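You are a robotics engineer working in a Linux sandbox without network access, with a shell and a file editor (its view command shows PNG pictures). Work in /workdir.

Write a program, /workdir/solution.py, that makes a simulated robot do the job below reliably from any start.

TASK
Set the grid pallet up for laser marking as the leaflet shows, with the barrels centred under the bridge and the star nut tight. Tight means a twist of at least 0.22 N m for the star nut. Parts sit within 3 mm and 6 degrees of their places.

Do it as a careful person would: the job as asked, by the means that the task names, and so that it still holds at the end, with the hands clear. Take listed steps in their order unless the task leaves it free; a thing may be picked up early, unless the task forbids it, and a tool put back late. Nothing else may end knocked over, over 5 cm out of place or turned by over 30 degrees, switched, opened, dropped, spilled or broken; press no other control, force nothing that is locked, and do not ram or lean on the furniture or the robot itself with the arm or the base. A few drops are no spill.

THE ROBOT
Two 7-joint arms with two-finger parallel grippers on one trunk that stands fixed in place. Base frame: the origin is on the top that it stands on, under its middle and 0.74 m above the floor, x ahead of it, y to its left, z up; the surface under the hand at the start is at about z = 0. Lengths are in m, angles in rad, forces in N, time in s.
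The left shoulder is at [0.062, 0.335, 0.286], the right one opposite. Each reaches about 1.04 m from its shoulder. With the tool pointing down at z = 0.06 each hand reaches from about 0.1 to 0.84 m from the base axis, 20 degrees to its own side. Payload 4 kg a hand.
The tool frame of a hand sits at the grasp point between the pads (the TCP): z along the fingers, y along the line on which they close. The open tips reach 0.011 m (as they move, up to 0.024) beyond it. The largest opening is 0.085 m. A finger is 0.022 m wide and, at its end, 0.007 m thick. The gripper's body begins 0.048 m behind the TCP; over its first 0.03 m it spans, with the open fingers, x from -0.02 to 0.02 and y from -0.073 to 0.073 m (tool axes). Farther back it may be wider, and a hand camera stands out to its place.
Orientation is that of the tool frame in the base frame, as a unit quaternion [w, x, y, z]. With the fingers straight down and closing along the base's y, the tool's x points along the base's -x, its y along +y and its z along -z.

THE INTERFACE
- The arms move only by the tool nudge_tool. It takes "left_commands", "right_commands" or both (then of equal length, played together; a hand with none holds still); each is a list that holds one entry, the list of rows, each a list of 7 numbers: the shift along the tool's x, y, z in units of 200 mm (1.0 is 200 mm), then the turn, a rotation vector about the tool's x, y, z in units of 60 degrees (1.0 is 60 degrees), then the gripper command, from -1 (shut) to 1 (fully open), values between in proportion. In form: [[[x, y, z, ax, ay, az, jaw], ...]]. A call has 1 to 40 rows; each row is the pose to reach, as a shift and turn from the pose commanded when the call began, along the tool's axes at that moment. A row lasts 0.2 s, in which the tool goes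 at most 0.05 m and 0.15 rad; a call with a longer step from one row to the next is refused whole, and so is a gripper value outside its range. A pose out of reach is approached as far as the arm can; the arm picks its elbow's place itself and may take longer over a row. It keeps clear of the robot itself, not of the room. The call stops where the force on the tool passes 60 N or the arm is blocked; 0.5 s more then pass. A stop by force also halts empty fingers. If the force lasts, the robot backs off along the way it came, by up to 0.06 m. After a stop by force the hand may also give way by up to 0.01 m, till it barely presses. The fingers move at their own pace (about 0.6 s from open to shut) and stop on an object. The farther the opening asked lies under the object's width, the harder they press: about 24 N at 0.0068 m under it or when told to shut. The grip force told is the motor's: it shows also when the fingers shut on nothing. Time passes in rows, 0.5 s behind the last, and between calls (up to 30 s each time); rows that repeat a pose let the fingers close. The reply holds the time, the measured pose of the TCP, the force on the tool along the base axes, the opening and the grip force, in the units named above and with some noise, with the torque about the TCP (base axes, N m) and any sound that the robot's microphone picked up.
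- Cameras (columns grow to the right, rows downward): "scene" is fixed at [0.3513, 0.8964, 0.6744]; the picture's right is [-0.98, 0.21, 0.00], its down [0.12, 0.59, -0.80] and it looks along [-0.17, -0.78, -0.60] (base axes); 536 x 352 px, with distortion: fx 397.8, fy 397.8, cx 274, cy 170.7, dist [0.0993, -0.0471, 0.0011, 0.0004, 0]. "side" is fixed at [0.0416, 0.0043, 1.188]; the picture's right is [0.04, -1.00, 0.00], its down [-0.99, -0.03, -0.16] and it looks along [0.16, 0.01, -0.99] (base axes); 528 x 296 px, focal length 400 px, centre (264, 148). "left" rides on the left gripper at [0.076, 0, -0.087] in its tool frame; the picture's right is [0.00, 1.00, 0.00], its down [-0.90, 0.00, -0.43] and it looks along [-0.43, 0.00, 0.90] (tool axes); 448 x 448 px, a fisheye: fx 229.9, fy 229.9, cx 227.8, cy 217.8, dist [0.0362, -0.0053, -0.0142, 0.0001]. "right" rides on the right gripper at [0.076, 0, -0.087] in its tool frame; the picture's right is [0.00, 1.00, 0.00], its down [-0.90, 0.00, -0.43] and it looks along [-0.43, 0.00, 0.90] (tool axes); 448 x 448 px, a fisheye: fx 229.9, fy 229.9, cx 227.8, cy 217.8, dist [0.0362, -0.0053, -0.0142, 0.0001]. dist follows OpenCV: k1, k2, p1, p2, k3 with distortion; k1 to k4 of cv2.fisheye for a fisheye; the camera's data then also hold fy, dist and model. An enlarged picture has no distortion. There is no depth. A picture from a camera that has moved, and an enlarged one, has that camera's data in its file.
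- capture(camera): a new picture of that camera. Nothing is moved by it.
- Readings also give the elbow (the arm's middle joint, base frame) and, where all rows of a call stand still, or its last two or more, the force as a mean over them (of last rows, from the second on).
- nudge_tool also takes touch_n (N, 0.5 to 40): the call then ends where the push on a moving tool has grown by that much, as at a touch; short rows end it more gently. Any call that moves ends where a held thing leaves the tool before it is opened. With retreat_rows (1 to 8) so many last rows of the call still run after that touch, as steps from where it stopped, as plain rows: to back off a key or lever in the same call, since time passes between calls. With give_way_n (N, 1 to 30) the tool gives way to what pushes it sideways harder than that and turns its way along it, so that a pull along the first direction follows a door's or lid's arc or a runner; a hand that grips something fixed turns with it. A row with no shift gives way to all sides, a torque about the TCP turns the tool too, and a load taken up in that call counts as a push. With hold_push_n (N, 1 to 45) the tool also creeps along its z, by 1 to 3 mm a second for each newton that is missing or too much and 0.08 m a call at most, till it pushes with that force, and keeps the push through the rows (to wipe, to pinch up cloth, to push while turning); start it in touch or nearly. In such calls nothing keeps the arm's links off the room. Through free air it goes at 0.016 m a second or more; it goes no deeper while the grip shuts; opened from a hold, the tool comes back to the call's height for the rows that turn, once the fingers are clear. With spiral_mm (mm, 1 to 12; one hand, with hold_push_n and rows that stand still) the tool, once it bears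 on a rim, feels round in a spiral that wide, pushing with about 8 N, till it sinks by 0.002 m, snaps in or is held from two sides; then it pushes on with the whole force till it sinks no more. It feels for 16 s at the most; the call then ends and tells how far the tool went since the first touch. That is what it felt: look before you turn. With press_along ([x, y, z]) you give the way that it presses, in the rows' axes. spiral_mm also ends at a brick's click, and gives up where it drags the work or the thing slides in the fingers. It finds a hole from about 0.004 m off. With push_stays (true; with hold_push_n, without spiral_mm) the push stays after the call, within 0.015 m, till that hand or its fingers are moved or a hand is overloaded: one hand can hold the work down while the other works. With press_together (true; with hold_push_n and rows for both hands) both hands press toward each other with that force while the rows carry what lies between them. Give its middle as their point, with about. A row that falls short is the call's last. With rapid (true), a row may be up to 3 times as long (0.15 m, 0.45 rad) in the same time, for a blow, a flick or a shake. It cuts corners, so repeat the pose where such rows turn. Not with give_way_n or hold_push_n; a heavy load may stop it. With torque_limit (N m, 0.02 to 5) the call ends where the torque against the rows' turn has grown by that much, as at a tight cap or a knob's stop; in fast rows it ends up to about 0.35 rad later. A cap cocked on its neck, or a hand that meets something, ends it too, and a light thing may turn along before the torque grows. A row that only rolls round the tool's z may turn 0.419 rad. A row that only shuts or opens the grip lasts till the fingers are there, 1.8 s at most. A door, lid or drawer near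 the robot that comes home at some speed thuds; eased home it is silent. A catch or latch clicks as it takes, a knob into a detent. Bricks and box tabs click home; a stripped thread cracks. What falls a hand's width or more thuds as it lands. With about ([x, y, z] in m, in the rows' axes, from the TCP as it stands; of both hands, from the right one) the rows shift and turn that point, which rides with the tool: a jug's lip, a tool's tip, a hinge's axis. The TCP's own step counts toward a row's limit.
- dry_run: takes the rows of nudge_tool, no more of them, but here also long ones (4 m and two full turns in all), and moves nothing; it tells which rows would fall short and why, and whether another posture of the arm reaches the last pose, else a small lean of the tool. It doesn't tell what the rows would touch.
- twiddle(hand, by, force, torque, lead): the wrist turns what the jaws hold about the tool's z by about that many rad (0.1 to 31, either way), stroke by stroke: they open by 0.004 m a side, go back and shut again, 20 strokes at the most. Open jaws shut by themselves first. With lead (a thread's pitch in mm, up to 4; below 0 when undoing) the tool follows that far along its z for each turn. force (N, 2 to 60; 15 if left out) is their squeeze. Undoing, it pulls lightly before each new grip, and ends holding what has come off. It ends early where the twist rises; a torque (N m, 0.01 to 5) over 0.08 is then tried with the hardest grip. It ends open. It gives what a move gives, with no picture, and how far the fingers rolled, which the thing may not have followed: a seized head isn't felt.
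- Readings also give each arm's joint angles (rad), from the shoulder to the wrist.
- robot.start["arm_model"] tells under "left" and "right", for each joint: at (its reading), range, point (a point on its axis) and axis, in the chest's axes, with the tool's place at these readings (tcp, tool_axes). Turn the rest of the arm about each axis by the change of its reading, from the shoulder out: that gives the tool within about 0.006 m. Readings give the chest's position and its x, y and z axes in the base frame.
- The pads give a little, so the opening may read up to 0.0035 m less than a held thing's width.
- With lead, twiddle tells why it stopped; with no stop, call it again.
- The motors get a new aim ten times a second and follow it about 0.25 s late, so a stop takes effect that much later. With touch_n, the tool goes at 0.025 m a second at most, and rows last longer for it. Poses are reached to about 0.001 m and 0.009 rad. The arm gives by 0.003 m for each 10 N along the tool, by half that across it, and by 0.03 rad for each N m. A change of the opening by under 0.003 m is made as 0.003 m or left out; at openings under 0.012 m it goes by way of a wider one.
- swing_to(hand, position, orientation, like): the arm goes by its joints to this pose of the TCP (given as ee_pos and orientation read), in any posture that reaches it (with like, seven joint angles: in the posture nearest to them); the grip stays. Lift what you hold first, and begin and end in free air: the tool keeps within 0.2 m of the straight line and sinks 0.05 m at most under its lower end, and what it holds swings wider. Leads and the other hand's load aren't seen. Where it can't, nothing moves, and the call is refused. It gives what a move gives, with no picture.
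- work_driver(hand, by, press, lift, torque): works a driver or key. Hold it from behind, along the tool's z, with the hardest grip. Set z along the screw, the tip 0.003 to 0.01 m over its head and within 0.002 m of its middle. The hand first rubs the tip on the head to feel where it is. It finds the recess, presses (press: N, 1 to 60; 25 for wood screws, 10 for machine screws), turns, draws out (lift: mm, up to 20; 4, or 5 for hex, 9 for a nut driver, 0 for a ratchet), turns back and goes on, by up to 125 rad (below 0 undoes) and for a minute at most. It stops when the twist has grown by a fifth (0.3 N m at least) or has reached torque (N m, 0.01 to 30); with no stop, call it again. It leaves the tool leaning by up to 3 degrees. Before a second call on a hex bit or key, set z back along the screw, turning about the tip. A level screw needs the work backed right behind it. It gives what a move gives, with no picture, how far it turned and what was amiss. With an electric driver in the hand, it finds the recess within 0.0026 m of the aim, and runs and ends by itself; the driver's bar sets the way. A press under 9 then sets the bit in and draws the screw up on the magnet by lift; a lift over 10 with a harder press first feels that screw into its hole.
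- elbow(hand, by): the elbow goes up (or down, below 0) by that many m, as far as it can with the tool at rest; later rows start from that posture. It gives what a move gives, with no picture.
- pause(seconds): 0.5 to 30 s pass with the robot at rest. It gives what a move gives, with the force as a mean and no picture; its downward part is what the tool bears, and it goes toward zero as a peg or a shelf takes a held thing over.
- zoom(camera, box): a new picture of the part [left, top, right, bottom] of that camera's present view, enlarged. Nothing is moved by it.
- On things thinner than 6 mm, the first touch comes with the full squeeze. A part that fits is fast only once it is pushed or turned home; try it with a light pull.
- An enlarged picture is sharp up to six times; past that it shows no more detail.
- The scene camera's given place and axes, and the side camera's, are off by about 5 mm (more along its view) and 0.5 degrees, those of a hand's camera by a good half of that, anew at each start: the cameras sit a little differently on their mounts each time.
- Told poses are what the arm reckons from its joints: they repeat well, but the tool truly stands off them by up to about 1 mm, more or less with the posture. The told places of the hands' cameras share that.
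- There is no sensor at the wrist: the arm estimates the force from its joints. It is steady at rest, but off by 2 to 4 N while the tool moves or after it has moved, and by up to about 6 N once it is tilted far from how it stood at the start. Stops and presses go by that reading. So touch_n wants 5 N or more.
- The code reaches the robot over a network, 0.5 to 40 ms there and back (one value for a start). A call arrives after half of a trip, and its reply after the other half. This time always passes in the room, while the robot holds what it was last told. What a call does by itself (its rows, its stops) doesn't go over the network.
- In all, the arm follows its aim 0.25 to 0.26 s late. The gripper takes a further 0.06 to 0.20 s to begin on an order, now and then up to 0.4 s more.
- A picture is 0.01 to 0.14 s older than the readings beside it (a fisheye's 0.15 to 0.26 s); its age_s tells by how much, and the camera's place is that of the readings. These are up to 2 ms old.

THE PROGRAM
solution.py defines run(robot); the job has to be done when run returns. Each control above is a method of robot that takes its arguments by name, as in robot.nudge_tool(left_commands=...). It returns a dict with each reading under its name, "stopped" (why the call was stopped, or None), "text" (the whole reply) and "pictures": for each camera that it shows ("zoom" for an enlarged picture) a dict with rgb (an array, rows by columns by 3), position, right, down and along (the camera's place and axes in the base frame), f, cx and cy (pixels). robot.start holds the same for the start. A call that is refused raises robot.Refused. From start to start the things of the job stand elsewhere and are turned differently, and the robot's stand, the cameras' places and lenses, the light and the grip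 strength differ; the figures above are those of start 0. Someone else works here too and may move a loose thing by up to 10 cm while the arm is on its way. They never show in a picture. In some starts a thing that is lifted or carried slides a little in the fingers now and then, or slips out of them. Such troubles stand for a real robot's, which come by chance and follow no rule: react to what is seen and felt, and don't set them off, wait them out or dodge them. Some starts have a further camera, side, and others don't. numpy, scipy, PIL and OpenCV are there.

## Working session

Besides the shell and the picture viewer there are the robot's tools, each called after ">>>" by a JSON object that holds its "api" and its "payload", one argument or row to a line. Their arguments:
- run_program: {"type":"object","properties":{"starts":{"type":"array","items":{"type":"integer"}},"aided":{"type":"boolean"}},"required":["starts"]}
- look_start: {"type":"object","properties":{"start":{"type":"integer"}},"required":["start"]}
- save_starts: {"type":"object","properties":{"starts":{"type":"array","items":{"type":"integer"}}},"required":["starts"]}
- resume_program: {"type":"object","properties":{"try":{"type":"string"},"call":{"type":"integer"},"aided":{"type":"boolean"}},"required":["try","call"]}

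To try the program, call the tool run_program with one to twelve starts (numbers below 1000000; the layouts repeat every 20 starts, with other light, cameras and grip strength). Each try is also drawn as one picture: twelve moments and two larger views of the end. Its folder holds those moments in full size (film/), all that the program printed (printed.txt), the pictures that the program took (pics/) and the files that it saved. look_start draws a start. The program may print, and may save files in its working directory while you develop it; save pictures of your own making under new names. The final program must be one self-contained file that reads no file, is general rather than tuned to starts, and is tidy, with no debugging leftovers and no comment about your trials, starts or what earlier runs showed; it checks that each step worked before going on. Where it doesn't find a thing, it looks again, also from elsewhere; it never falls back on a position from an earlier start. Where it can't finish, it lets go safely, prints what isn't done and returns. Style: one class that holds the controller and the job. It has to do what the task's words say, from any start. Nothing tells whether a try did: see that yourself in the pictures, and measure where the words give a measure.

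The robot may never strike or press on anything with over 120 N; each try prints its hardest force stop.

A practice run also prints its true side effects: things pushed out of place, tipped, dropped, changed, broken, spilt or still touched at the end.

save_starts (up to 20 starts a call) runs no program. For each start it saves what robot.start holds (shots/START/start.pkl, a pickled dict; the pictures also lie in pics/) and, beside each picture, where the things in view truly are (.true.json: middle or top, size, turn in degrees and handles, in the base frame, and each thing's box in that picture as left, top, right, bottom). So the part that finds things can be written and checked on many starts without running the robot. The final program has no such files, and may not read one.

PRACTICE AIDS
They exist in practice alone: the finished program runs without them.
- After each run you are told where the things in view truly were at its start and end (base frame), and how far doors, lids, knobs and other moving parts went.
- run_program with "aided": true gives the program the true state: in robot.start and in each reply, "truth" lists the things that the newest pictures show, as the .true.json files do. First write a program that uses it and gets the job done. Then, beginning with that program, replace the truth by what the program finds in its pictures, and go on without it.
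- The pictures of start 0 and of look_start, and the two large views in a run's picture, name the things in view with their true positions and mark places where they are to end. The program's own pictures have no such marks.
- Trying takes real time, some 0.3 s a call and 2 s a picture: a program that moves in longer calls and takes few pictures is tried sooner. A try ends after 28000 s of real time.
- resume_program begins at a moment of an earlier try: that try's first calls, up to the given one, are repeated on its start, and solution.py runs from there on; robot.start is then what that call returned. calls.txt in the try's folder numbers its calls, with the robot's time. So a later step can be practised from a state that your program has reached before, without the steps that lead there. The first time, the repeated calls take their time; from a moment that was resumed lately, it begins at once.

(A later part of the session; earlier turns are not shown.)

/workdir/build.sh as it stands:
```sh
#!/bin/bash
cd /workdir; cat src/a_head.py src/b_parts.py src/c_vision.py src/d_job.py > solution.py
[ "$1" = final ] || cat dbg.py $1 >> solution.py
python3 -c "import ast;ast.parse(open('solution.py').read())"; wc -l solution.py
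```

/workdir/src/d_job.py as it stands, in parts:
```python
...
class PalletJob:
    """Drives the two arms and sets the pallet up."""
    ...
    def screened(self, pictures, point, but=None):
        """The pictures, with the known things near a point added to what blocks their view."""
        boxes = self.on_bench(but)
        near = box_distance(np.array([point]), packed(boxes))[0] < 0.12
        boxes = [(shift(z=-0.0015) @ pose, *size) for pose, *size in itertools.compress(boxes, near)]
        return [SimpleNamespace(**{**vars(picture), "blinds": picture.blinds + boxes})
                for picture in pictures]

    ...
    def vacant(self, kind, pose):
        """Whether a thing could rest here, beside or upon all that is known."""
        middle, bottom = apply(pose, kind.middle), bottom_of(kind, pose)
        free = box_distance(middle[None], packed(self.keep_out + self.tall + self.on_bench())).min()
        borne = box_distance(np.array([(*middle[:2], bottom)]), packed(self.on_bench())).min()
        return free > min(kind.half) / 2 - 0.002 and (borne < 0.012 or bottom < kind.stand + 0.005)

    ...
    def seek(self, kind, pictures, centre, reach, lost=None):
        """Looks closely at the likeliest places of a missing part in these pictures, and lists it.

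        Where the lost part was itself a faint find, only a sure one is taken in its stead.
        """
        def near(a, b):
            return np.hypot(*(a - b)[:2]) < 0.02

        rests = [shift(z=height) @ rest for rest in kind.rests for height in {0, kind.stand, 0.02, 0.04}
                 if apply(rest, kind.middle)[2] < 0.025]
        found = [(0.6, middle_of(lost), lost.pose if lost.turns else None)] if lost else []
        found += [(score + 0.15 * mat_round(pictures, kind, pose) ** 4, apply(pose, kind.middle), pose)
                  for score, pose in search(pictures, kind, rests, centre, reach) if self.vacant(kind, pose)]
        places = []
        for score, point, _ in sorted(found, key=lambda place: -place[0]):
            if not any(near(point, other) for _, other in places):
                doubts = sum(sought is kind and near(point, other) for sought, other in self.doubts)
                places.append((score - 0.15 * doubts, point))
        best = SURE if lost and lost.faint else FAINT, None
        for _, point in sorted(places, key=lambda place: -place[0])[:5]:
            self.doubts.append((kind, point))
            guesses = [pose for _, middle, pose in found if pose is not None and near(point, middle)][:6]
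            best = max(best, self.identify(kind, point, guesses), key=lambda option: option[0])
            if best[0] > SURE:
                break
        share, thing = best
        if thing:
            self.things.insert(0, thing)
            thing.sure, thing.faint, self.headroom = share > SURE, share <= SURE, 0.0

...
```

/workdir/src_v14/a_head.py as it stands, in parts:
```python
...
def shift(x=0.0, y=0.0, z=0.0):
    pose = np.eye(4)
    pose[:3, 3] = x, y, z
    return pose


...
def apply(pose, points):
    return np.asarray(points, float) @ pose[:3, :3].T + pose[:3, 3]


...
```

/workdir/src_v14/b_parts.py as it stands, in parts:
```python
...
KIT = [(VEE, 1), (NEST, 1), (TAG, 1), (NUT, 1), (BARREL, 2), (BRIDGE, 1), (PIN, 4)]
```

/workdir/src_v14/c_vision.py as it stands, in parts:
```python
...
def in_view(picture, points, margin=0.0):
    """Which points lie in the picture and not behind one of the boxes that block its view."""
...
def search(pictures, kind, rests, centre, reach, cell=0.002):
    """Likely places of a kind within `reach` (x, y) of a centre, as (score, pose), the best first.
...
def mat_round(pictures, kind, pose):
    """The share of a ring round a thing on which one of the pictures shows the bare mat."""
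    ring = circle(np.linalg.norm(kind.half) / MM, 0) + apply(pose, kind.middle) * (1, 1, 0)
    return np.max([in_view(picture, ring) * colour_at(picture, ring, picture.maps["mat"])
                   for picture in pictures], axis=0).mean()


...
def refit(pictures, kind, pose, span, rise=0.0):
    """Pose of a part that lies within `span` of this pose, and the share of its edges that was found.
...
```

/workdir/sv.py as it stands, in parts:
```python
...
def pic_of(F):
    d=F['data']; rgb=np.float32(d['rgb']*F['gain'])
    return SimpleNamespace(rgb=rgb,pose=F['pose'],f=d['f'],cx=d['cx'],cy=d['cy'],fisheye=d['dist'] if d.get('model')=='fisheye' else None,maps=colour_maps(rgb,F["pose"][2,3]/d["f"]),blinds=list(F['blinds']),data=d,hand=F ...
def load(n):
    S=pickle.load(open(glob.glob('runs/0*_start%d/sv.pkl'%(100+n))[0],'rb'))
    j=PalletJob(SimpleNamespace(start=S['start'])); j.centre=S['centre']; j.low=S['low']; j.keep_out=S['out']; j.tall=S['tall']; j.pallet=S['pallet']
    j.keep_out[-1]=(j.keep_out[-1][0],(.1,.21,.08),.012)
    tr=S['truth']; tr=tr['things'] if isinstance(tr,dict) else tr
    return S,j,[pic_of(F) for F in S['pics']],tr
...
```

```bash
cd /workdir && cat > sk11.py <<'E'
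exec(open('sv.py').read().split("if __name__")[0])
KS={k.name:k for k,_ in KIT}
def cands(s,T):
    kind=KS[s['kind']]; P=[pic_of(p) for p in s['pics']]
    j=PalletJob.__new__(PalletJob); j.low=s['boxes']; j.things=[]; j.held=None; j.tall=[]; j.keep_out=list(s['out'])
    rests=[shift(z=h)@r for r in kind.rests for h in {0,kind.stand,.02,.04} if apply(r,kind.middle)[2]<.025]
    F=[(sc+0.15*mat_round(P,kind,p)**4,p) for sc,p in search(P,kind,rests,s['centre'],s['reach']) if j.vacant(kind,p)]
    F.sort(key=lambda f:-f[0]); out=[]; t0=time.process_time()
    for n,(sc,p) in enumerate(F):
        m=apply(p,kind.middle)
        if n>=40 and np.hypot(*(m-T)[:2])>.02: out.append((sc,-1,*m)); continue
        Q=sorted([q for q in P if in_view(q,m[None])[0]],key=lambda q:np.linalg.norm(q.pose[:3,3]-m))[:3]
        sh=refit(j.screened(Q,m),kind,p,0.004)[1] if Q else 0
        out.append((sc,sh,*m))
    return np.array(out),time.process_time()-t0
part=int(sys.argv[1]); D=[]
for f in sorted(glob.glob('runs/0[345]*_start1*/seek.pkl'))[part::2]:
    n=0
    for i,s in enumerate(pickle.load(open(f,'rb'))):
        T=[t for t in s['truth'] or [] if t['name']==s['kind']]
        T=[t for t in T if not any(np.linalg.norm(b[0][:3,3]-t['centre'])<.007 for b in s['boxes'])]
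        if len(T)==1 and s['kind'] in('locating pin','sensor barrel') and n<4 and 'out' in s:
            n+=1; c=np.array(T[0]['centre']); C,t=cands(s,c); D.append((f[5:17],i,s['kind'],c,T[0]['tilt'],len(s['pics']),C,np.array(s['centre'])))
            print(f[5:17],i,s['kind'],c,len(C),'%.0fs'%t,flush=True); pickle.dump(D,open('cands%d.pkl'%part,'wb'))
E
export OMP_NUM_THREADS=1 OPENBLAS_NUM_THREADS=1; (timeout 560 python3 sk11.py 0 > c0.txt 2>&1 &); timeout 560 python3 sk11.py 1 > c1.txt 2>&1; sleep 3; wc -l c0.txt c1.txt; tail -5 c0.txt c1.txt
```

```text
  42 c0.txt
  50 c1.txt
  92 total
tail: option used in invalid context -- 5
```

```bash
cd /workdir && tail -n 3 c0.txt; tail -n 3 c1.txt; pgrep -f sk11; cat > sk12.py <<'E'
import pickle,numpy as np
D=pickle.load(open('cands0.pkl','rb'))+pickle.load(open('cands1.pkl','rb')); H={'locating pin':.015,'sensor barrel':.035}
def rank(C,T,k,w):
    if not len(C): return 99
    C=C.copy(); sh=np.where(np.arange(len(C))<40,C[:,1],0)
    key=w[0]*C[:,0]+w[1]*sh; pl=[]
    for p in C[np.argsort(-key)][:,2:4]:
        if all(np.hypot(*(p-q))>.02 for q in pl):
            if np.hypot(*(p-T[:2]))<.014+H[k]*.3: return len(pl)
            pl.append(p)
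    return 99
W=[(1,0),(1,.5),(1,1),(1,2),(0,1)]
R=np.array([[rank(C,T,k,w) for w in W] for _,_,k,T,_,_,C,_ in D])
for d,r in zip(D,R):
    if r.max()>1:
        C=d[6]; near=C[np.hypot(*(C[:,2:4]-d[3][:2]).T)<.02] if len(C) else C
        print(d[0],d[1],d[2][-6:],np.int32(d[3]*1e3),int(d[4]),'n',d[5],'off %d'%(1e3*np.hypot(*(d[7]-d[3][:2]))),r,near[:,:2].max(axis=0).round(2) if len(near) else '')
print(len(D),np.minimum(R,10).mean(axis=0),(R<1).mean(axis=0),(R<4).mean(axis=0))
E
python3 sk12.py
```

```text
046_start187 1 sensor barrel [ 0.34 -0.17  0.01] 16 6s
048_start193 1 locating pin [0.39 0.19 0.01] 12 2s
048_start193 2 locating pin [0.39 0.19 0.01] 94 17s
046_start188 1 locating pin [0.36 0.03 0.03] 40 13s
047_start190 0 locating pin [0.39 0.19 0.03] 47 16s
048_start191 0 locating pin [ 0.3  -0.14  0.03] 48 14s
034_start140 0 ng pin [382  21  35] 0 n 3 off 7 [0 0 1 1 2] [0.75 0.49]
034_start158 3 barrel [ 546 -294    9] 90 n 3 off 248 [99 99 99 99 99] 
034_start158 4 barrel [ 546 -294    9] 90 n 3 off 409 [99 99 99 99 99] 
034_start158 5 barrel [ 546 -294    9] 90 n 3 off 251 [99 99 99 99 99] 
036_start151 0 ng pin [ 412 -166   26] 90 n 3 off 26 [3 1 1 0 3] [0.69 0.59]
036_start151 1 ng pin [ 301 -138   26] 89 n 3 off 10 [0 0 0 0 2] [0.78 0.52]
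036_start151 3 barrel [ 542 -513    9] 90 n 3 off 268 [99 99 99 99 99] 
036_start151 4 barrel [ 542 -513    9] 90 n 8 off 374 [0 1 1 2 8] [0.88 0.48]
041_start166 1 barrel [351   7  41] 112 n 3 off 77 [1 1 2 1 2] [0.49 0.53]
043_start178 1 ng pin [372 -99  26] 90 n 3 off 22 [3 1 1 1 2] [0.72 0.55]
046_start181 0 ng pin [281  52  26] 90 n 3 off 42 [2 1 1 1 5] [0.77 0.49]
046_start183 0 ng pin [296  65  35] 0 n 3 off 40 [3 2 3 4 7] [0.7  0.44]
048_start193 1 ng pin [391 188  15] 0 n 3 off 361 [99 99 99 99 99] 
048_start193 2 ng pin [391 188  15] 0 n 8 off 153 [2 0 0 0 0] [0.67 0.74]
034_start141 1 barrel [426 -48  42] 65 n 3 off 39 [3 2 1 2 1] [0.42 0.48]
034_start148 0 ng pin [314  36  35] 0 n 3 off 27 [1 1 1 1 2] [0.74 0.51]
034_start148 1 ng pin [317  85  35] 0 n 3 off 8 [2 2 2 2 5] [0.78 0.56]
034_start159 2 barrel [ 406 -120   53] 90 n 3 off 0 [ 2  7 11 13 13] [0.38 0.17]
034_start159 3 barrel [396 -60  53] 90 n 3 off 0 [4 8 8 9 9] 
034_start159 5 barrel [ 444 -120   38] 65 n 3 off 84 [5 2 1 1 1] [0.46 0.52]
034_start159 6 barrel [ 371 -120   53] 81 n 3 off 3 [4 4 6 6 9] [0.38 0.35]
035_start142 0 ng pin [343  -7  35] 0 n 3 off 22 [1 1 1 1 2] [0.7  0.55]
035_start146 0 ng pin [372 157  35] 0 n 3 off 16 [3 0 0 0 1] [0.67 0.58]
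035_start146 1 ng pin [385 113  35] 0 n 3 off 8 [2 2 2 2 5] [0.62 0.42]
035_start146 2 ng pin [393  65  26] 90 n 3 off 19 [0 0 2 2 6] [0.74 0.39]
036_start148 0 ng pin [406 194  26] 90 n 3 off 67 [5 4 2 1 1] [0.72 0.63]
036_start150 6 barrel [405  30  53] 90 n 3 off 0 [ 7  9 10 11 12] 
036_start157 2 barrel [ 353 -111   42] 114 n 3 off 76 [0 0 0 0 4] [0.59 0.43]
041_start173 5 barrel [335 -56  37] 109 n 3 off 89 [0 0 0 0 4] [0.65 0.53]
044_start178 0 ng pin [314  32  26] 90 n 3 off 66 [1 1 2 1 7] [0.79 0.45]
046_start182 0 ng pin [339 -19  35] 0 n 3 off 10 [0 0 0 1 3] [0.73 0.5 ]
046_start182 2 ng pin [350   6  26] 90 n 3 off 68 [1 0 0 0 3] [0.83 0.45]
046_start184 4 barrel [ 432 -359    9] 90 n 3 off 190 [3 0 0 0 0] [0.37 0.66]
046_start186 0 ng pin [298  74  26] 90 n 3 off 45 [0 0 1 1 2] [0.76 0.53]
046_start186 7 barrel [431   2  41] 68 n 3 off 80 [5 4 4 4 5] [0.51 0.52]
046_start188 0 ng pin [262  82   6] 90 n 3 off 46 [0 0 0 0 3] [0.92 0.5 ]
046_start188 1 ng pin [357  34  26] 90 n 3 off 47 [0 1 1 1 3] [0.83 0.58]
048_start191 0 ng pin [ 299 -136   26] 90 n 3 off 11 [0 0 0 0 3] [0.8  0.54]
92 [1.2826087  1.15217391 1.26086957 1.27173913 2.05434783] [0.65217391 0.7173913  0.67391304 0.67391304 0.51086957] [0.88043478 0.88043478 0.89130435 0.88043478 0.79347826]
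```

```bash
cd /workdir && cat > sk13.py <<'E'
import pickle,numpy as np,itertools
D=pickle.load(open('cands0.pkl','rb'))+pickle.load(open('cands1.pkl','rb')); H={'locating pin':.015,'sensor barrel':.035}
D=[d for d in D if d[5]==3]
def rank(C,T,k,w,c):
    if not len(C): return 99
    d=np.hypot(*(C[:,2:4]-c).T)
    key=C[:,0]+w[0]*np.exp(-(d/w[1])**w[2]); pl=[]
    for p in C[np.argsort(-key)][:,2:4]:
        if all(np.hypot(*(p-q))>.02 for q in pl):
            if np.hypot(*(p-T[:2]))<.014+H[k]*.3: return len(pl)
            pl.append(p)
    return 99
res=[]
for w in [(0,1,1)]+list(itertools.product((.1,.2,.3,.4),(.03,.05,.08,.12),(1,2))):
    r=np.array([rank(C,T,k,w,c) for _,_,k,T,_,_,C,c in D]); res.append((w,r))
ok=res[0][1]<99
for w,r in res: print(w,'%.2f'%np.minimum(r[ok],10).mean(),(r[ok]==0).sum(),(r[ok]>=4).sum(),ok.sum())
E
python3 sk13.py
```

```text
(0, 1, 1) 0.77 59 6 84
(0.1, 0.03, 1) 0.45 66 4 84
(0.1, 0.03, 2) 0.51 65 4 84
(0.1, 0.05, 1) 0.42 68 4 84
(0.1, 0.05, 2) 0.39 69 4 84
(0.1, 0.08, 1) 0.44 67 3 84
(0.1, 0.08, 2) 0.38 71 3 84
(0.1, 0.12, 1) 0.44 67 3 84
(0.1, 0.12, 2) 0.37 70 2 84
(0.2, 0.03, 1) 0.38 69 4 84
(0.2, 0.03, 2) 0.40 69 4 84
(0.2, 0.05, 1) 0.33 72 3 84
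(0.2, 0.05, 2) 0.31 73 4 84
(0.2, 0.08, 1) 0.30 72 2 84
(0.2, 0.08, 2) 0.21 77 1 84
(0.2, 0.12, 1) 0.31 72 2 84
(0.2, 0.12, 2) 0.25 73 1 84
(0.3, 0.03, 1) 0.35 72 4 84
(0.3, 0.03, 2) 0.39 69 4 84
(0.3, 0.05, 1) 0.23 76 2 84
(0.3, 0.05, 2) 0.29 76 4 84
(0.3, 0.08, 1) 0.21 77 2 84
(0.3, 0.08, 2) 0.18 78 1 84
(0.3, 0.12, 1) 0.20 77 2 84
(0.3, 0.12, 2) 0.13 81 1 84
(0.4, 0.03, 1) 0.30 74 3 84
(0.4, 0.03, 2) 0.39 69 4 84
(0.4, 0.05, 1) 0.23 77 1 84
(0.4, 0.05, 2) 0.33 73 2 84
(0.4, 0.08, 1) 0.20 77 1 84
(0.4, 0.08, 2) 0.20 77 1 84
(0.4, 0.12, 1) 0.15 78 1 84
(0.4, 0.12, 2) 0.13 82 1 84
```

```bash
cd /workdir && python3 - <<'E'
p='src/d_job.py'; s=open(p).read()
a='''                places.append((score - 0.15 * doubts, point))
'''
b='''                nearness = np.exp(-(np.hypot(*(point[:2] - centre)) / 0.12) ** 2) if lost else 0.0
                places.append((score - 0.15 * doubts + 0.3 * nearness, point))
'''
assert s.count(a)==1; s=s.replace(a,b)
a='''        Where the lost part was itself a faint find, only a sure one is taken in its stead.
'''
b='''        A part that was just lost is likelier near the centre. Where it was itself a faint find, only
        a sure one is taken in its stead.
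'''
assert s.count(a)==1; s=s.replace(a,b)
open(p,'w').write(s)
E
./build.sh; cat sm.py | head -30
```

```text
1673 solution.py
# summary of runs: python3 sm.py 018 [-v]
import sys,glob,re
for f in sorted(glob.glob('runs/%s*/log.txt'%sys.argv[1]),key=lambda f:int(f.split('start')[1].split('/')[0])):
    L=open(f).read().split('\n'); ev=[]; el=0
    for l in L:
        w=l.split()
        if len(w)<2: continue
        if w[1]=='TRAVEL' and w[3]=='True': el=max(el,float(w[-1])); continue
        if w[1]=='TRAVEL' and 'INJECT' in ev[-1:][0:1].__repr__(): continue
        if w[1] in('SLIP','LOST','ASIDE','TRAVEL','NOPLAN','INJECT','REFUSED','SWINGSTOP','DRAG') or w[1]=='UNWIND' and float(w[0])>30: ev.append('%s:%s@%d'%(w[1],w[3][:3] if w[1]!='TRAVEL' else w[3],float(w[0])))
        elif w[1]=='plan' and 'DETOUR' in l and not (ev and ev[-1].startswith('DET')): ev.append('DET@%d'%float(w[0]))
        elif w[1]=='nudge_tool': ev.append('SPIRAL@%d'%float(w[0]))
        elif w[1].startswith('locate'): ev.append('loc'+re.search(r'share (\S+)',l)[1][1:])
        elif '-l' in sys.argv and w[1].startswith('fit') and float(re.search(r'share (\S+)',l)[1])<0.42: ev.append('low:%s%s%s'%(w[1][3:],w[2][-3:],re.search(r'share (\S+)',l)[1][1:]))
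        elif w[1]=='nudge' and "'touch_n': 14" in l: ev.append('PUSH@%d'%float(w[0]))
        elif w[1]=='nudge' and 'touch_n' not in l: ev.append('STOP@%d'%float(w[0]))
    n=sum(l.split()[1:2]==['PUT'] for l in L); pr=open(f.replace('log.txt','printed.txt')).read().strip()
    print(f.split('/')[1],'put',n,'elb',el,'t',L[-2].split()[0],' '.join(ev),pr[-300:])
```

>>> {"api": "run_program", "payload": {
  "starts": [311,300]
}}

```text
start 311: the program ran to its end; ended at 862 s after 408 calls; force stops 0; side effects: none; picture: runs/053_start311/film.png
truly, at the start (base frame, m): locating pin middle [0.314, -0.009, 0.015], turned -31.0 degrees; locating pin middle [0.474, -0.129, 0.015], turned -158.0 degrees; locating pin middle [0.413, -0.026, 0.015], turned 75.0 degrees; locating pin middle [0.09, -0.085, 0.015], turned -83.0 degrees; sensor barrel middle [0.29, -0.547, 0.018], turned -90.0 degrees; sensor barrel middle [0.29, -0.599, 0.018], turned -90.0 degrees; plate nest middle [0.108, 0.19, 0.013], turned -96.0 degrees; vee block middle [0.5, 0.147, 0.014], turned -4.0 degrees; blank tag middle [0.29, -0.453, 0.016], turned -90.0 degrees; clamp bridge middle [0.417, -0.67, 0.01], turned 171.0 degrees; star nut middle [0.427, -0.474, 0.013], turned -89.0 degrees; leaflet middle [0.599, -0.195, 0.133], turned -89.0 degrees
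truly, at the end (base frame, m): locating pin middle [0.39, -0.3, 0.023], turned -167.0 degrees; sensor barrel middle [0.389, -0.211, 0.052], turned -90.0 degrees; sensor barrel middle [0.389, -0.271, 0.052], turned -90.0 degrees; plate nest middle [0.31, -0.18, 0.033], turned 90.0 degrees; vee block middle [0.39, -0.241, 0.034], turned -90.0 degrees; blank tag middle [0.31, -0.18, 0.044], turned 90.0 degrees; clamp bridge middle [0.39, -0.239, 0.062], turned 90.0 degrees; star nut middle [0.39, -0.24, 0.083], turned 112.0 degrees

start 300: the program ran to its end; ended at 835 s after 399 calls; force stops 0; side effects: none; picture: runs/053_start300/film.png
truly, at the start (base frame, m): locating pin middle [0.221, 0.047, 0.015], turned -160.0 degrees; locating pin middle [0.436, 0.275, 0.015], turned 73.0 degrees; locating pin middle [0.163, 0.281, 0.015], turned 158.0 degrees; locating pin middle [0.208, 0.235, 0.015], turned 168.0 degrees; sensor barrel middle [0.29, -0.347, 0.018], turned -90.0 degrees; sensor barrel middle [0.29, -0.399, 0.018], turned -90.0 degrees; plate nest middle [0.236, 0.137, 0.013], turned -140.0 degrees; vee block middle [0.378, 0.402, 0.014], turned -146.0 degrees; blank tag middle [0.293, -0.259, 0.016], turned -87.0 degrees; clamp bridge middle [0.457, -0.39, 0.01], turned -16.0 degrees; star nut middle [0.146, -0.192, 0.013], turned 39.0 degrees; leaflet middle [0.608, -0.025, 0.133], turned -92.0 degrees
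truly, at the end (base frame, m): locating pin middle [0.31, 0.06, 0.023], turned -3.0 degrees; locating pin middle [0.31, -0.02, 0.023], turned -144.0 degrees; locating pin middle [0.39, -0.1, 0.023], turned 156.0 degrees; sensor barrel middle [0.39, -0.011, 0.052], turned -90.0 degrees; sensor barrel middle [0.39, -0.071, 0.052], turned -90.0 degrees; plate nest middle [0.309, 0.019, 0.033], turned -90.0 degrees; vee block middle [0.39, -0.041, 0.034], turned 90.0 degrees; blank tag middle [0.309, 0.019, 0.044], turned -90.0 degrees; clamp bridge middle [0.39, -0.039, 0.061], turned 90.0 degrees; star nut middle [0.39, -0.04, 0.083], turned 169.0 degrees
```

```bash
cd /workdir && python3 sm.py 053; grep -n -E "SLIP|LOST|SEEK|locate|sought" runs/053_start311/log.txt runs/053_start300/log.txt | cut -c1-200; ./build.sh x_slip.py
```

```text
053_start300 put 11 elb 0 t 835.2 SPIRAL@412 
053_start311 put 11 elb 0.31 t 862.4 STOP@160 TRAVEL:False@164 SLIP:pin@164 LOST:pin@180 loc.48 DET@208 
runs/053_start311/log.txt:66: 164.6 SLIP locating pin tool [ 389.7 -299.   110.3]
runs/053_start311/log.txt:78: 180.1 LOST locating pin at [ 390.4 -300.3   23. ]
runs/053_start311/log.txt:82: 194.2 SEEK#0 locating pin truth []
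runs/053_start311/log.txt:86: 208.6    locate#29 ng pin at [ 371.7 -269.    26. ] share 0.48 [ 372.  -270.    26.5] yaw 176.2 tilt 92.1
runs/053_start311/log.txt:99: 208.6    sought pi[ 372 -270   26]T1 bl[499 146  14] ne[111 188  13] ta[ 291
1700 solution.py
```

>>> {"api": "run_program", "payload": {
  "starts": [148,183,186,146,199,139],
  "aided": true
}}

```text
start 148: the program ran to its end; ended at 1572 s after 718 calls; force stops 0; side effects: none; picture: runs/054_start148/film.png
truly, at the start (base frame, m): locating pin middle [0.404, 0.279, 0.015], turned 91.0 degrees; locating pin middle [0.2, 0.188, 0.015], turned -125.0 degrees; locating pin middle [0.377, 0.33, 0.015], turned 127.0 degrees; locating pin middle [0.233, 0.055, 0.015], turned 163.0 degrees; sensor barrel middle [0.29, -0.247, 0.018], turned -90.0 degrees; sensor barrel middle [0.29, -0.299, 0.018], turned -90.0 degrees; plate nest middle [0.457, 0.421, 0.013], turned 122.0 degrees; vee block middle [0.596, 0.422, 0.014], turned 70.0 degrees; blank tag middle [0.29, -0.153, 0.016], turned -90.0 degrees; clamp bridge middle [0.232, -0.03, 0.01], turned 130.0 degrees; star nut middle [0.107, -0.218, 0.013], turned 82.0 degrees; leaflet middle [0.597, 0.022, 0.133], turned -92.0 degrees
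truly, at the end (base frame, m): locating pin middle [0.31, 0.16, 0.023], turned 12.0 degrees; sensor barrel middle [0.39, 0.09, 0.052], turned -90.0 degrees; sensor barrel middle [0.39, 0.03, 0.052], turned -90.0 degrees; plate nest middle [0.309, 0.12, 0.033], turned -90.0 degrees; vee block middle [0.389, 0.06, 0.034], turned -90.0 degrees; blank tag middle [0.31, 0.12, 0.044], turned -90.0 degrees; clamp bridge middle [0.39, 0.06, 0.061], turned 90.0 degrees; star nut middle [0.39, 0.06, 0.083], turned -72.0 degrees

start 183: the program ran to its end; ended at 1154 s after 532 calls; force stops 0; side effects: none; picture: runs/054_start183/film.png
truly, at the start (base frame, m): locating pin middle [0.383, 0.249, 0.015], turned -160.0 degrees; locating pin middle [0.119, 0.452, 0.015], turned -119.0 degrees; locating pin middle [0.307, 0.509, 0.015], turned -27.0 degrees; locating pin middle [0.259, 0.319, 0.015], turned 68.0 degrees; sensor barrel middle [0.24, -0.297, 0.018], turned -90.0 degrees; sensor barrel middle [0.24, -0.349, 0.018], turned -90.0 degrees; plate nest middle [0.501, 0.417, 0.013], turned 51.0 degrees; vee block middle [0.009, 0.179, 0.014], turned 130.0 degrees; blank tag middle [0.243, -0.203, 0.016], turned -93.0 degrees; clamp bridge middle [0.463, -0.279, 0.01], turned -66.0 degrees; star nut middle [0.397, -0.184, 0.013], turned -143.0 degrees; leaflet middle [0.547, 0.018, 0.133], turned -87.0 degrees
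truly, at the end (base frame, m): locating pin middle [0.34, -0.05, 0.023], turned -171.0 degrees; locating pin middle [0.26, 0.11, 0.023], turned 55.0 degrees; locating pin middle [0.34, 0.07, 0.023], turned 147.0 degrees; sensor barrel middle [0.34, 0.041, 0.052], turned -90.0 degrees; sensor barrel middle [0.34, -0.019, 0.052], turned -90.0 degrees; plate nest middle [0.261, 0.07, 0.033], turned -90.0 degrees; vee block middle [0.34, 0.011, 0.034], turned 90.0 degrees; blank tag middle [0.261, 0.07, 0.044], turned -90.0 degrees; clamp bridge middle [0.34, 0.01, 0.061], turned -90.0 degrees; star nut middle [0.34, 0.01, 0.083], turned -76.0 degrees

start 186: the program ran to its end; ended at 1472 s after 685 calls; force stops 0; side effects: none; picture: runs/054_start186/film.png
truly, at the start (base frame, m): locating pin middle [0.091, 0.254, 0.015], turned 105.0 degrees; locating pin middle [0.186, 0.164, 0.015], turned -37.0 degrees; locating pin middle [0.343, 0.235, 0.015], turned 97.0 degrees; locating pin middle [0.263, 0.138, 0.015], turned -44.0 degrees; sensor barrel middle [0.29, -0.297, 0.018], turned -90.0 degrees; sensor barrel middle [0.29, -0.349, 0.018], turned -90.0 degrees; plate nest middle [0.2, 0.501, 0.013], turned -142.0 degrees; vee block middle [0.445, 0.262, 0.014], turned -120.0 degrees; blank tag middle [0.29, -0.203, 0.016], turned -90.0 degrees; clamp bridge middle [0.457, -0.204, 0.01], turned 76.0 degrees; star nut middle [0.389, -0.38, 0.013], turned -62.0 degrees; leaflet middle [0.614, 0.02, 0.133], turned -90.0 degrees
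truly, at the end (base frame, m): locating pin middle [0.39, 0.07, 0.023], turned 63.0 degrees; locating pin middle [0.39, -0.05, 0.023], turned 109.0 degrees; sensor barrel middle [0.39, -0.02, 0.052], turned -90.0 degrees; sensor barrel middle [0.39, 0.04, 0.052], turned 90.0 degrees; plate nest middle [0.31, 0.07, 0.033], turned 90.0 degrees; vee block middle [0.389, 0.01, 0.034], turned 90.0 degrees; blank tag middle [0.31, 0.07, 0.044], turned 90.0 degrees; clamp bridge middle [0.39, 0.01, 0.061], turned 90.0 degrees; star nut middle [0.39, 0.01, 0.083], turned -75.0 degrees

start 146: the program ran to its end; ended at 1586 s after 728 calls; force stops 0; side effects: none; picture: runs/054_start146/film.png
truly, at the start (base frame, m): locating pin middle [0.091, 0.254, 0.015], turned 105.0 degrees; locating pin middle [0.186, 0.164, 0.015], turned -37.0 degrees; locating pin middle [0.343, 0.235, 0.015], turned 97.0 degrees; locating pin middle [0.263, 0.138, 0.015], turned -44.0 degrees; sensor barrel middle [0.29, -0.297, 0.018], turned -90.0 degrees; sensor barrel middle [0.29, -0.349, 0.018], turned -90.0 degrees; plate nest middle [0.2, 0.501, 0.013], turned -142.0 degrees; vee block middle [0.445, 0.262, 0.014], turned -120.0 degrees; blank tag middle [0.29, -0.203, 0.016], turned -90.0 degrees; clamp bridge middle [0.457, -0.204, 0.01], turned 76.0 degrees; star nut middle [0.389, -0.38, 0.013], turned -62.0 degrees; leaflet middle [0.614, 0.02, 0.133], turned -90.0 degrees
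truly, at the end (base frame, m): locating pin middle [0.39, 0.07, 0.023], turned 56.0 degrees; locating pin middle [0.39, -0.05, 0.023], turned -162.0 degrees; sensor barrel middle [0.389, 0.04, 0.052], turned -90.0 degrees; sensor barrel middle [0.39, -0.02, 0.052], turned -90.0 degrees; plate nest middle [0.31, 0.07, 0.033], turned 90.0 degrees; vee block middle [0.39, 0.01, 0.034], turned 90.0 degrees; blank tag middle [0.31, 0.071, 0.044], turned 90.0 degrees; clamp bridge middle [0.39, 0.01, 0.061], turned -90.0 degrees; star nut middle [0.39, 0.01, 0.083], turned -10.0 degrees

start 199: the program ran to its end; ended at 1733 s after 761 calls; force stops 0; side effects: none; picture: runs/054_start199/film.png
truly, at the start (base frame, m): locating pin middle [0.345, 0.147, 0.015], turned 77.0 degrees; locating pin middle [0.166, 0.042, 0.015], turned -143.0 degrees; locating pin middle [0.315, 0.299, 0.015], turned -94.0 degrees; locating pin middle [0.127, 0.176, 0.015], turned 60.0 degrees; sensor barrel middle [0.29, -0.397, 0.018], turned -90.0 degrees; sensor barrel middle [0.29, -0.449, 0.018], turned -90.0 degrees; plate nest middle [0.173, -0.087, 0.013], turned 158.0 degrees; vee block middle [0.486, 0.317, 0.014], turned -1.0 degrees; blank tag middle [0.29, -0.303, 0.016], turned -90.0 degrees; clamp bridge middle [0.427, -0.252, 0.01], turned -34.0 degrees; star nut middle [0.205, -0.308, 0.013], turned 27.0 degrees; leaflet middle [0.611, -0.145, 0.133], turned -92.0 degrees
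truly, at the end (base frame, m): locating pin middle [0.39, -0.15, 0.023], turned 148.0 degrees; locating pin middle [0.39, -0.03, 0.023], turned -41.0 degrees; locating pin middle [0.31, -0.07, 0.023], turned 7.0 degrees; locating pin middle [0.31, 0.01, 0.023], turned 48.0 degrees; sensor barrel middle [0.389, -0.06, 0.052], turned -90.0 degrees; sensor barrel middle [0.388, -0.12, 0.052], turned -90.0 degrees; plate nest middle [0.31, -0.03, 0.033], turned -90.0 degrees; vee block middle [0.39, -0.09, 0.034], turned -90.0 degrees; blank tag middle [0.31, -0.031, 0.044], turned -90.0 degrees; clamp bridge middle [0.39, -0.091, 0.061], turned -90.0 degrees; star nut middle [0.39, -0.09, 0.083], turned 33.0 degrees

start 139: the program ran to its end; ended at 1612 s after 750 calls; force stops 0; side effects: none; picture: runs/054_start139/film.png
truly, at the start (base frame, m): locating pin middle [0.345, 0.147, 0.015], turned 77.0 degrees; locating pin middle [0.166, 0.042, 0.015], turned -143.0 degrees; locating pin middle [0.315, 0.299, 0.015], turned -94.0 degrees; locating pin middle [0.127, 0.176, 0.015], turned 60.0 degrees; sensor barrel middle [0.29, -0.397, 0.018], turned -90.0 degrees; sensor barrel middle [0.29, -0.449, 0.018], turned -90.0 degrees; plate nest middle [0.173, -0.087, 0.013], turned 158.0 degrees; vee block middle [0.486, 0.317, 0.014], turned -1.0 degrees; blank tag middle [0.29, -0.303, 0.016], turned -90.0 degrees; clamp bridge middle [0.427, -0.252, 0.01], turned -34.0 degrees; star nut middle [0.205, -0.308, 0.013], turned 27.0 degrees; leaflet middle [0.611, -0.145, 0.133], turned -92.0 degrees
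truly, at the end (base frame, m): locating pin middle [0.39, -0.15, 0.023], turned 66.0 degrees; locating pin middle [0.31, -0.07, 0.023], turned 133.0 degrees; locating pin middle [0.39, -0.03, 0.023], turned 39.0 degrees; locating pin middle [0.31, 0.01, 0.023], turned 71.0 degrees; sensor barrel middle [0.391, -0.06, 0.052], turned -90.0 degrees; sensor barrel middle [0.39, -0.12, 0.052], turned -90.0 degrees; plate nest middle [0.31, -0.03, 0.033], turned -90.0 degrees; vee block middle [0.389, -0.09, 0.034], turned -90.0 degrees; blank tag middle [0.31, -0.031, 0.044], turned -90.0 degrees; clamp bridge middle [0.39, -0.091, 0.061], turned -90.0 degrees; star nut middle [0.39, -0.09, 0.083], turned 98.0 degrees
```

```bash
cd /workdir && python3 sm.py 054; ./build.sh final; cp solution.py final_b.py; cp -r src src_v15; diff final_a.py solution.py; awk 'length>110' solution.py | wc -l; python3 -m pyflakes solution.py 2>/dev/null
```

```text
054_start139 put 12 elb 0.35 t 1611.7 INJECT:pin@136 SLIP:pin@136 LOST:pin@138 loc.66 DET@174 INJECT:pin@313 SLIP:pin@313 LOST:pin@330 loc.64 INJECT:nes@499 SLIP:nes@499 LOST:nes@515 loc.68 DET@558 INJECT:tag@666 SLIP:tag@666 LOST:tag@667 loc.93 DET@704 STOP@744 SLIP:tag@745 LOST:tag@762 loc.94 INJECT:bri@941 SLIP:bri@941 LOST:bri@964 loc.82 LOST:bar@1068 loc.66 DET@1147 INJECT:nut@1237 SLIP:nut@1237 LOST:nut@1238 loc.89 
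054_start146 put 12 elb 0.3 t 1585.6 STOP@132 INJECT:pin@134 SLIP:pin@134 LOST:pin@135 loc.69 STOP@193 SLIP:pin@196 STOP@395 TRAVEL:False@396 SLIP:nes@396 LOST:nes@398 loc.74 INJECT:tag@505 SLIP:tag@505 LOST:tag@506 loc.93 DET@546 DRAG:tag@546 DET@563 DRAG:tag@563 INJECT:bar@645 SLIP:bar@645 LOST:bar@647 loc.62 INJECT:bri@835 SLIP:bri@835 LOST:bri@851 loc.82 LOST:bar@933 loc.64 DET@1017 STOP@1119 SLIP:bri@1120 LOST:bri@1122 loc.66 LOST:nut@1240 loc.76 DET@1268 
054_start148 put 11 elb 0.37 t 1571.5 INJECT:pin@165 SLIP:pin@165 LOST:pin@166 loc.51 DET@202 STOP@235 TRAVEL:False@238 SLIP:pin@238 LOST:pin@239 loc.71 INJECT:pin@348 SLIP:pin@348 LOST:pin@365 loc.58 LOST:blo@501 loc.59 STOP@557 SLIP:blo@558 LOST:blo@560 loc.59 INJECT:nes@665 SLIP:nes@665 LOST:nes@666 loc.70 INJECT:tag@784 SLIP:tag@784 LOST:tag@785 loc.93 DET@822 DRAG:tag@822 DET@840 DRAG:tag@840 STOP@855 TRAVEL:False@856 SLIP:tag@856 LOST:tag@858 loc.93 STOP@916 TRAVEL:False@920 SLIP:tag@920 LOST:tag@936 loc.87 DET@964 DRAG:tag@964 DET@990 DRAG:tag@990 STOP@1000 LOST:tag@1004 loc.87 INJECT:bar@1159 SLIP:bar@1159 LOST:bar@1160 loc.70 
054_start183 put 11 elb 0.26 t 1154.4 STOP@205 TRAVEL:False@208 SLIP:pin@208 LOST:pin@209 loc.69 STOP@295 TRAVEL:False@298 SLIP:pin@298 LOST:pin@300 loc.69 STOP@439 TRAVEL:False@442 SLIP:nes@442 LOST:nes@443 loc.72 INJECT:nut@722 SLIP:nut@722 LOST:nut@723 loc.66 DET@800 
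054_start186 put 11 elb 0.28 t 1471.6 SPIRAL@141 INJECT:pin@204 SLIP:pin@204 LOST:pin@221 loc.54 DET@257 INJECT:nes@458 SLIP:nes@458 INJECT:tag@499 SLIP:tag@499 LOST:tag@514 loc.94 DET@542 INJECT:bar@647 SLIP:bar@647 LOST:bar@672 loc.07 loc.10 loc.09 loc.24 loc.19 loc.58 INJECT:bar@985 SLIP:bar@985 LOST:bar@1001 loc.57 DET@1056 SPIRAL@1233 
054_start199 put 11 elb 0.42 t 1732.7 STOP@163 TRAVEL:False@164 SLIP:pin@164 LOST:pin@166 loc.18 INJECT:nes@382 SLIP:nes@382 LOST:nes@398 loc.65 INJECT:bar@557 SLIP:bar@557 LOST:bar@573 loc.64 INJECT:bar@701 SLIP:bar@701 LOST:bar@717 loc.20 loc.22 loc.67 DET@830 INJECT:bri@977 SLIP:bri@977 LOST:bri@992 loc.29 loc.75 DET@1099 STOP@1153 TRAVEL:False@1155 SLIP:bri@1155 LOST:bri@1156 loc.52 SPIRAL@1269 INJECT:nut@1298 SLIP:nut@1298 LOST:nut@1299 loc.65 DET@1376 
1598 solution.py
1137c1137,1138
<         Where the lost part was itself a faint find, only a sure one is taken in its stead.
---
>         A part that was just lost is likelier near the centre. Where it was itself a faint find, only
>         a sure one is taken in its stead.
1151c1152,1153
<                 places.append((score - 0.15 * doubts, point))
---
>                 nearness = np.exp(-(np.hypot(*(point[:2] - centre)) / 0.12) ** 2) if lost else 0.0
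>                 places.append((score - 0.15 * doubts + 0.3 * nearness, point))
0
```

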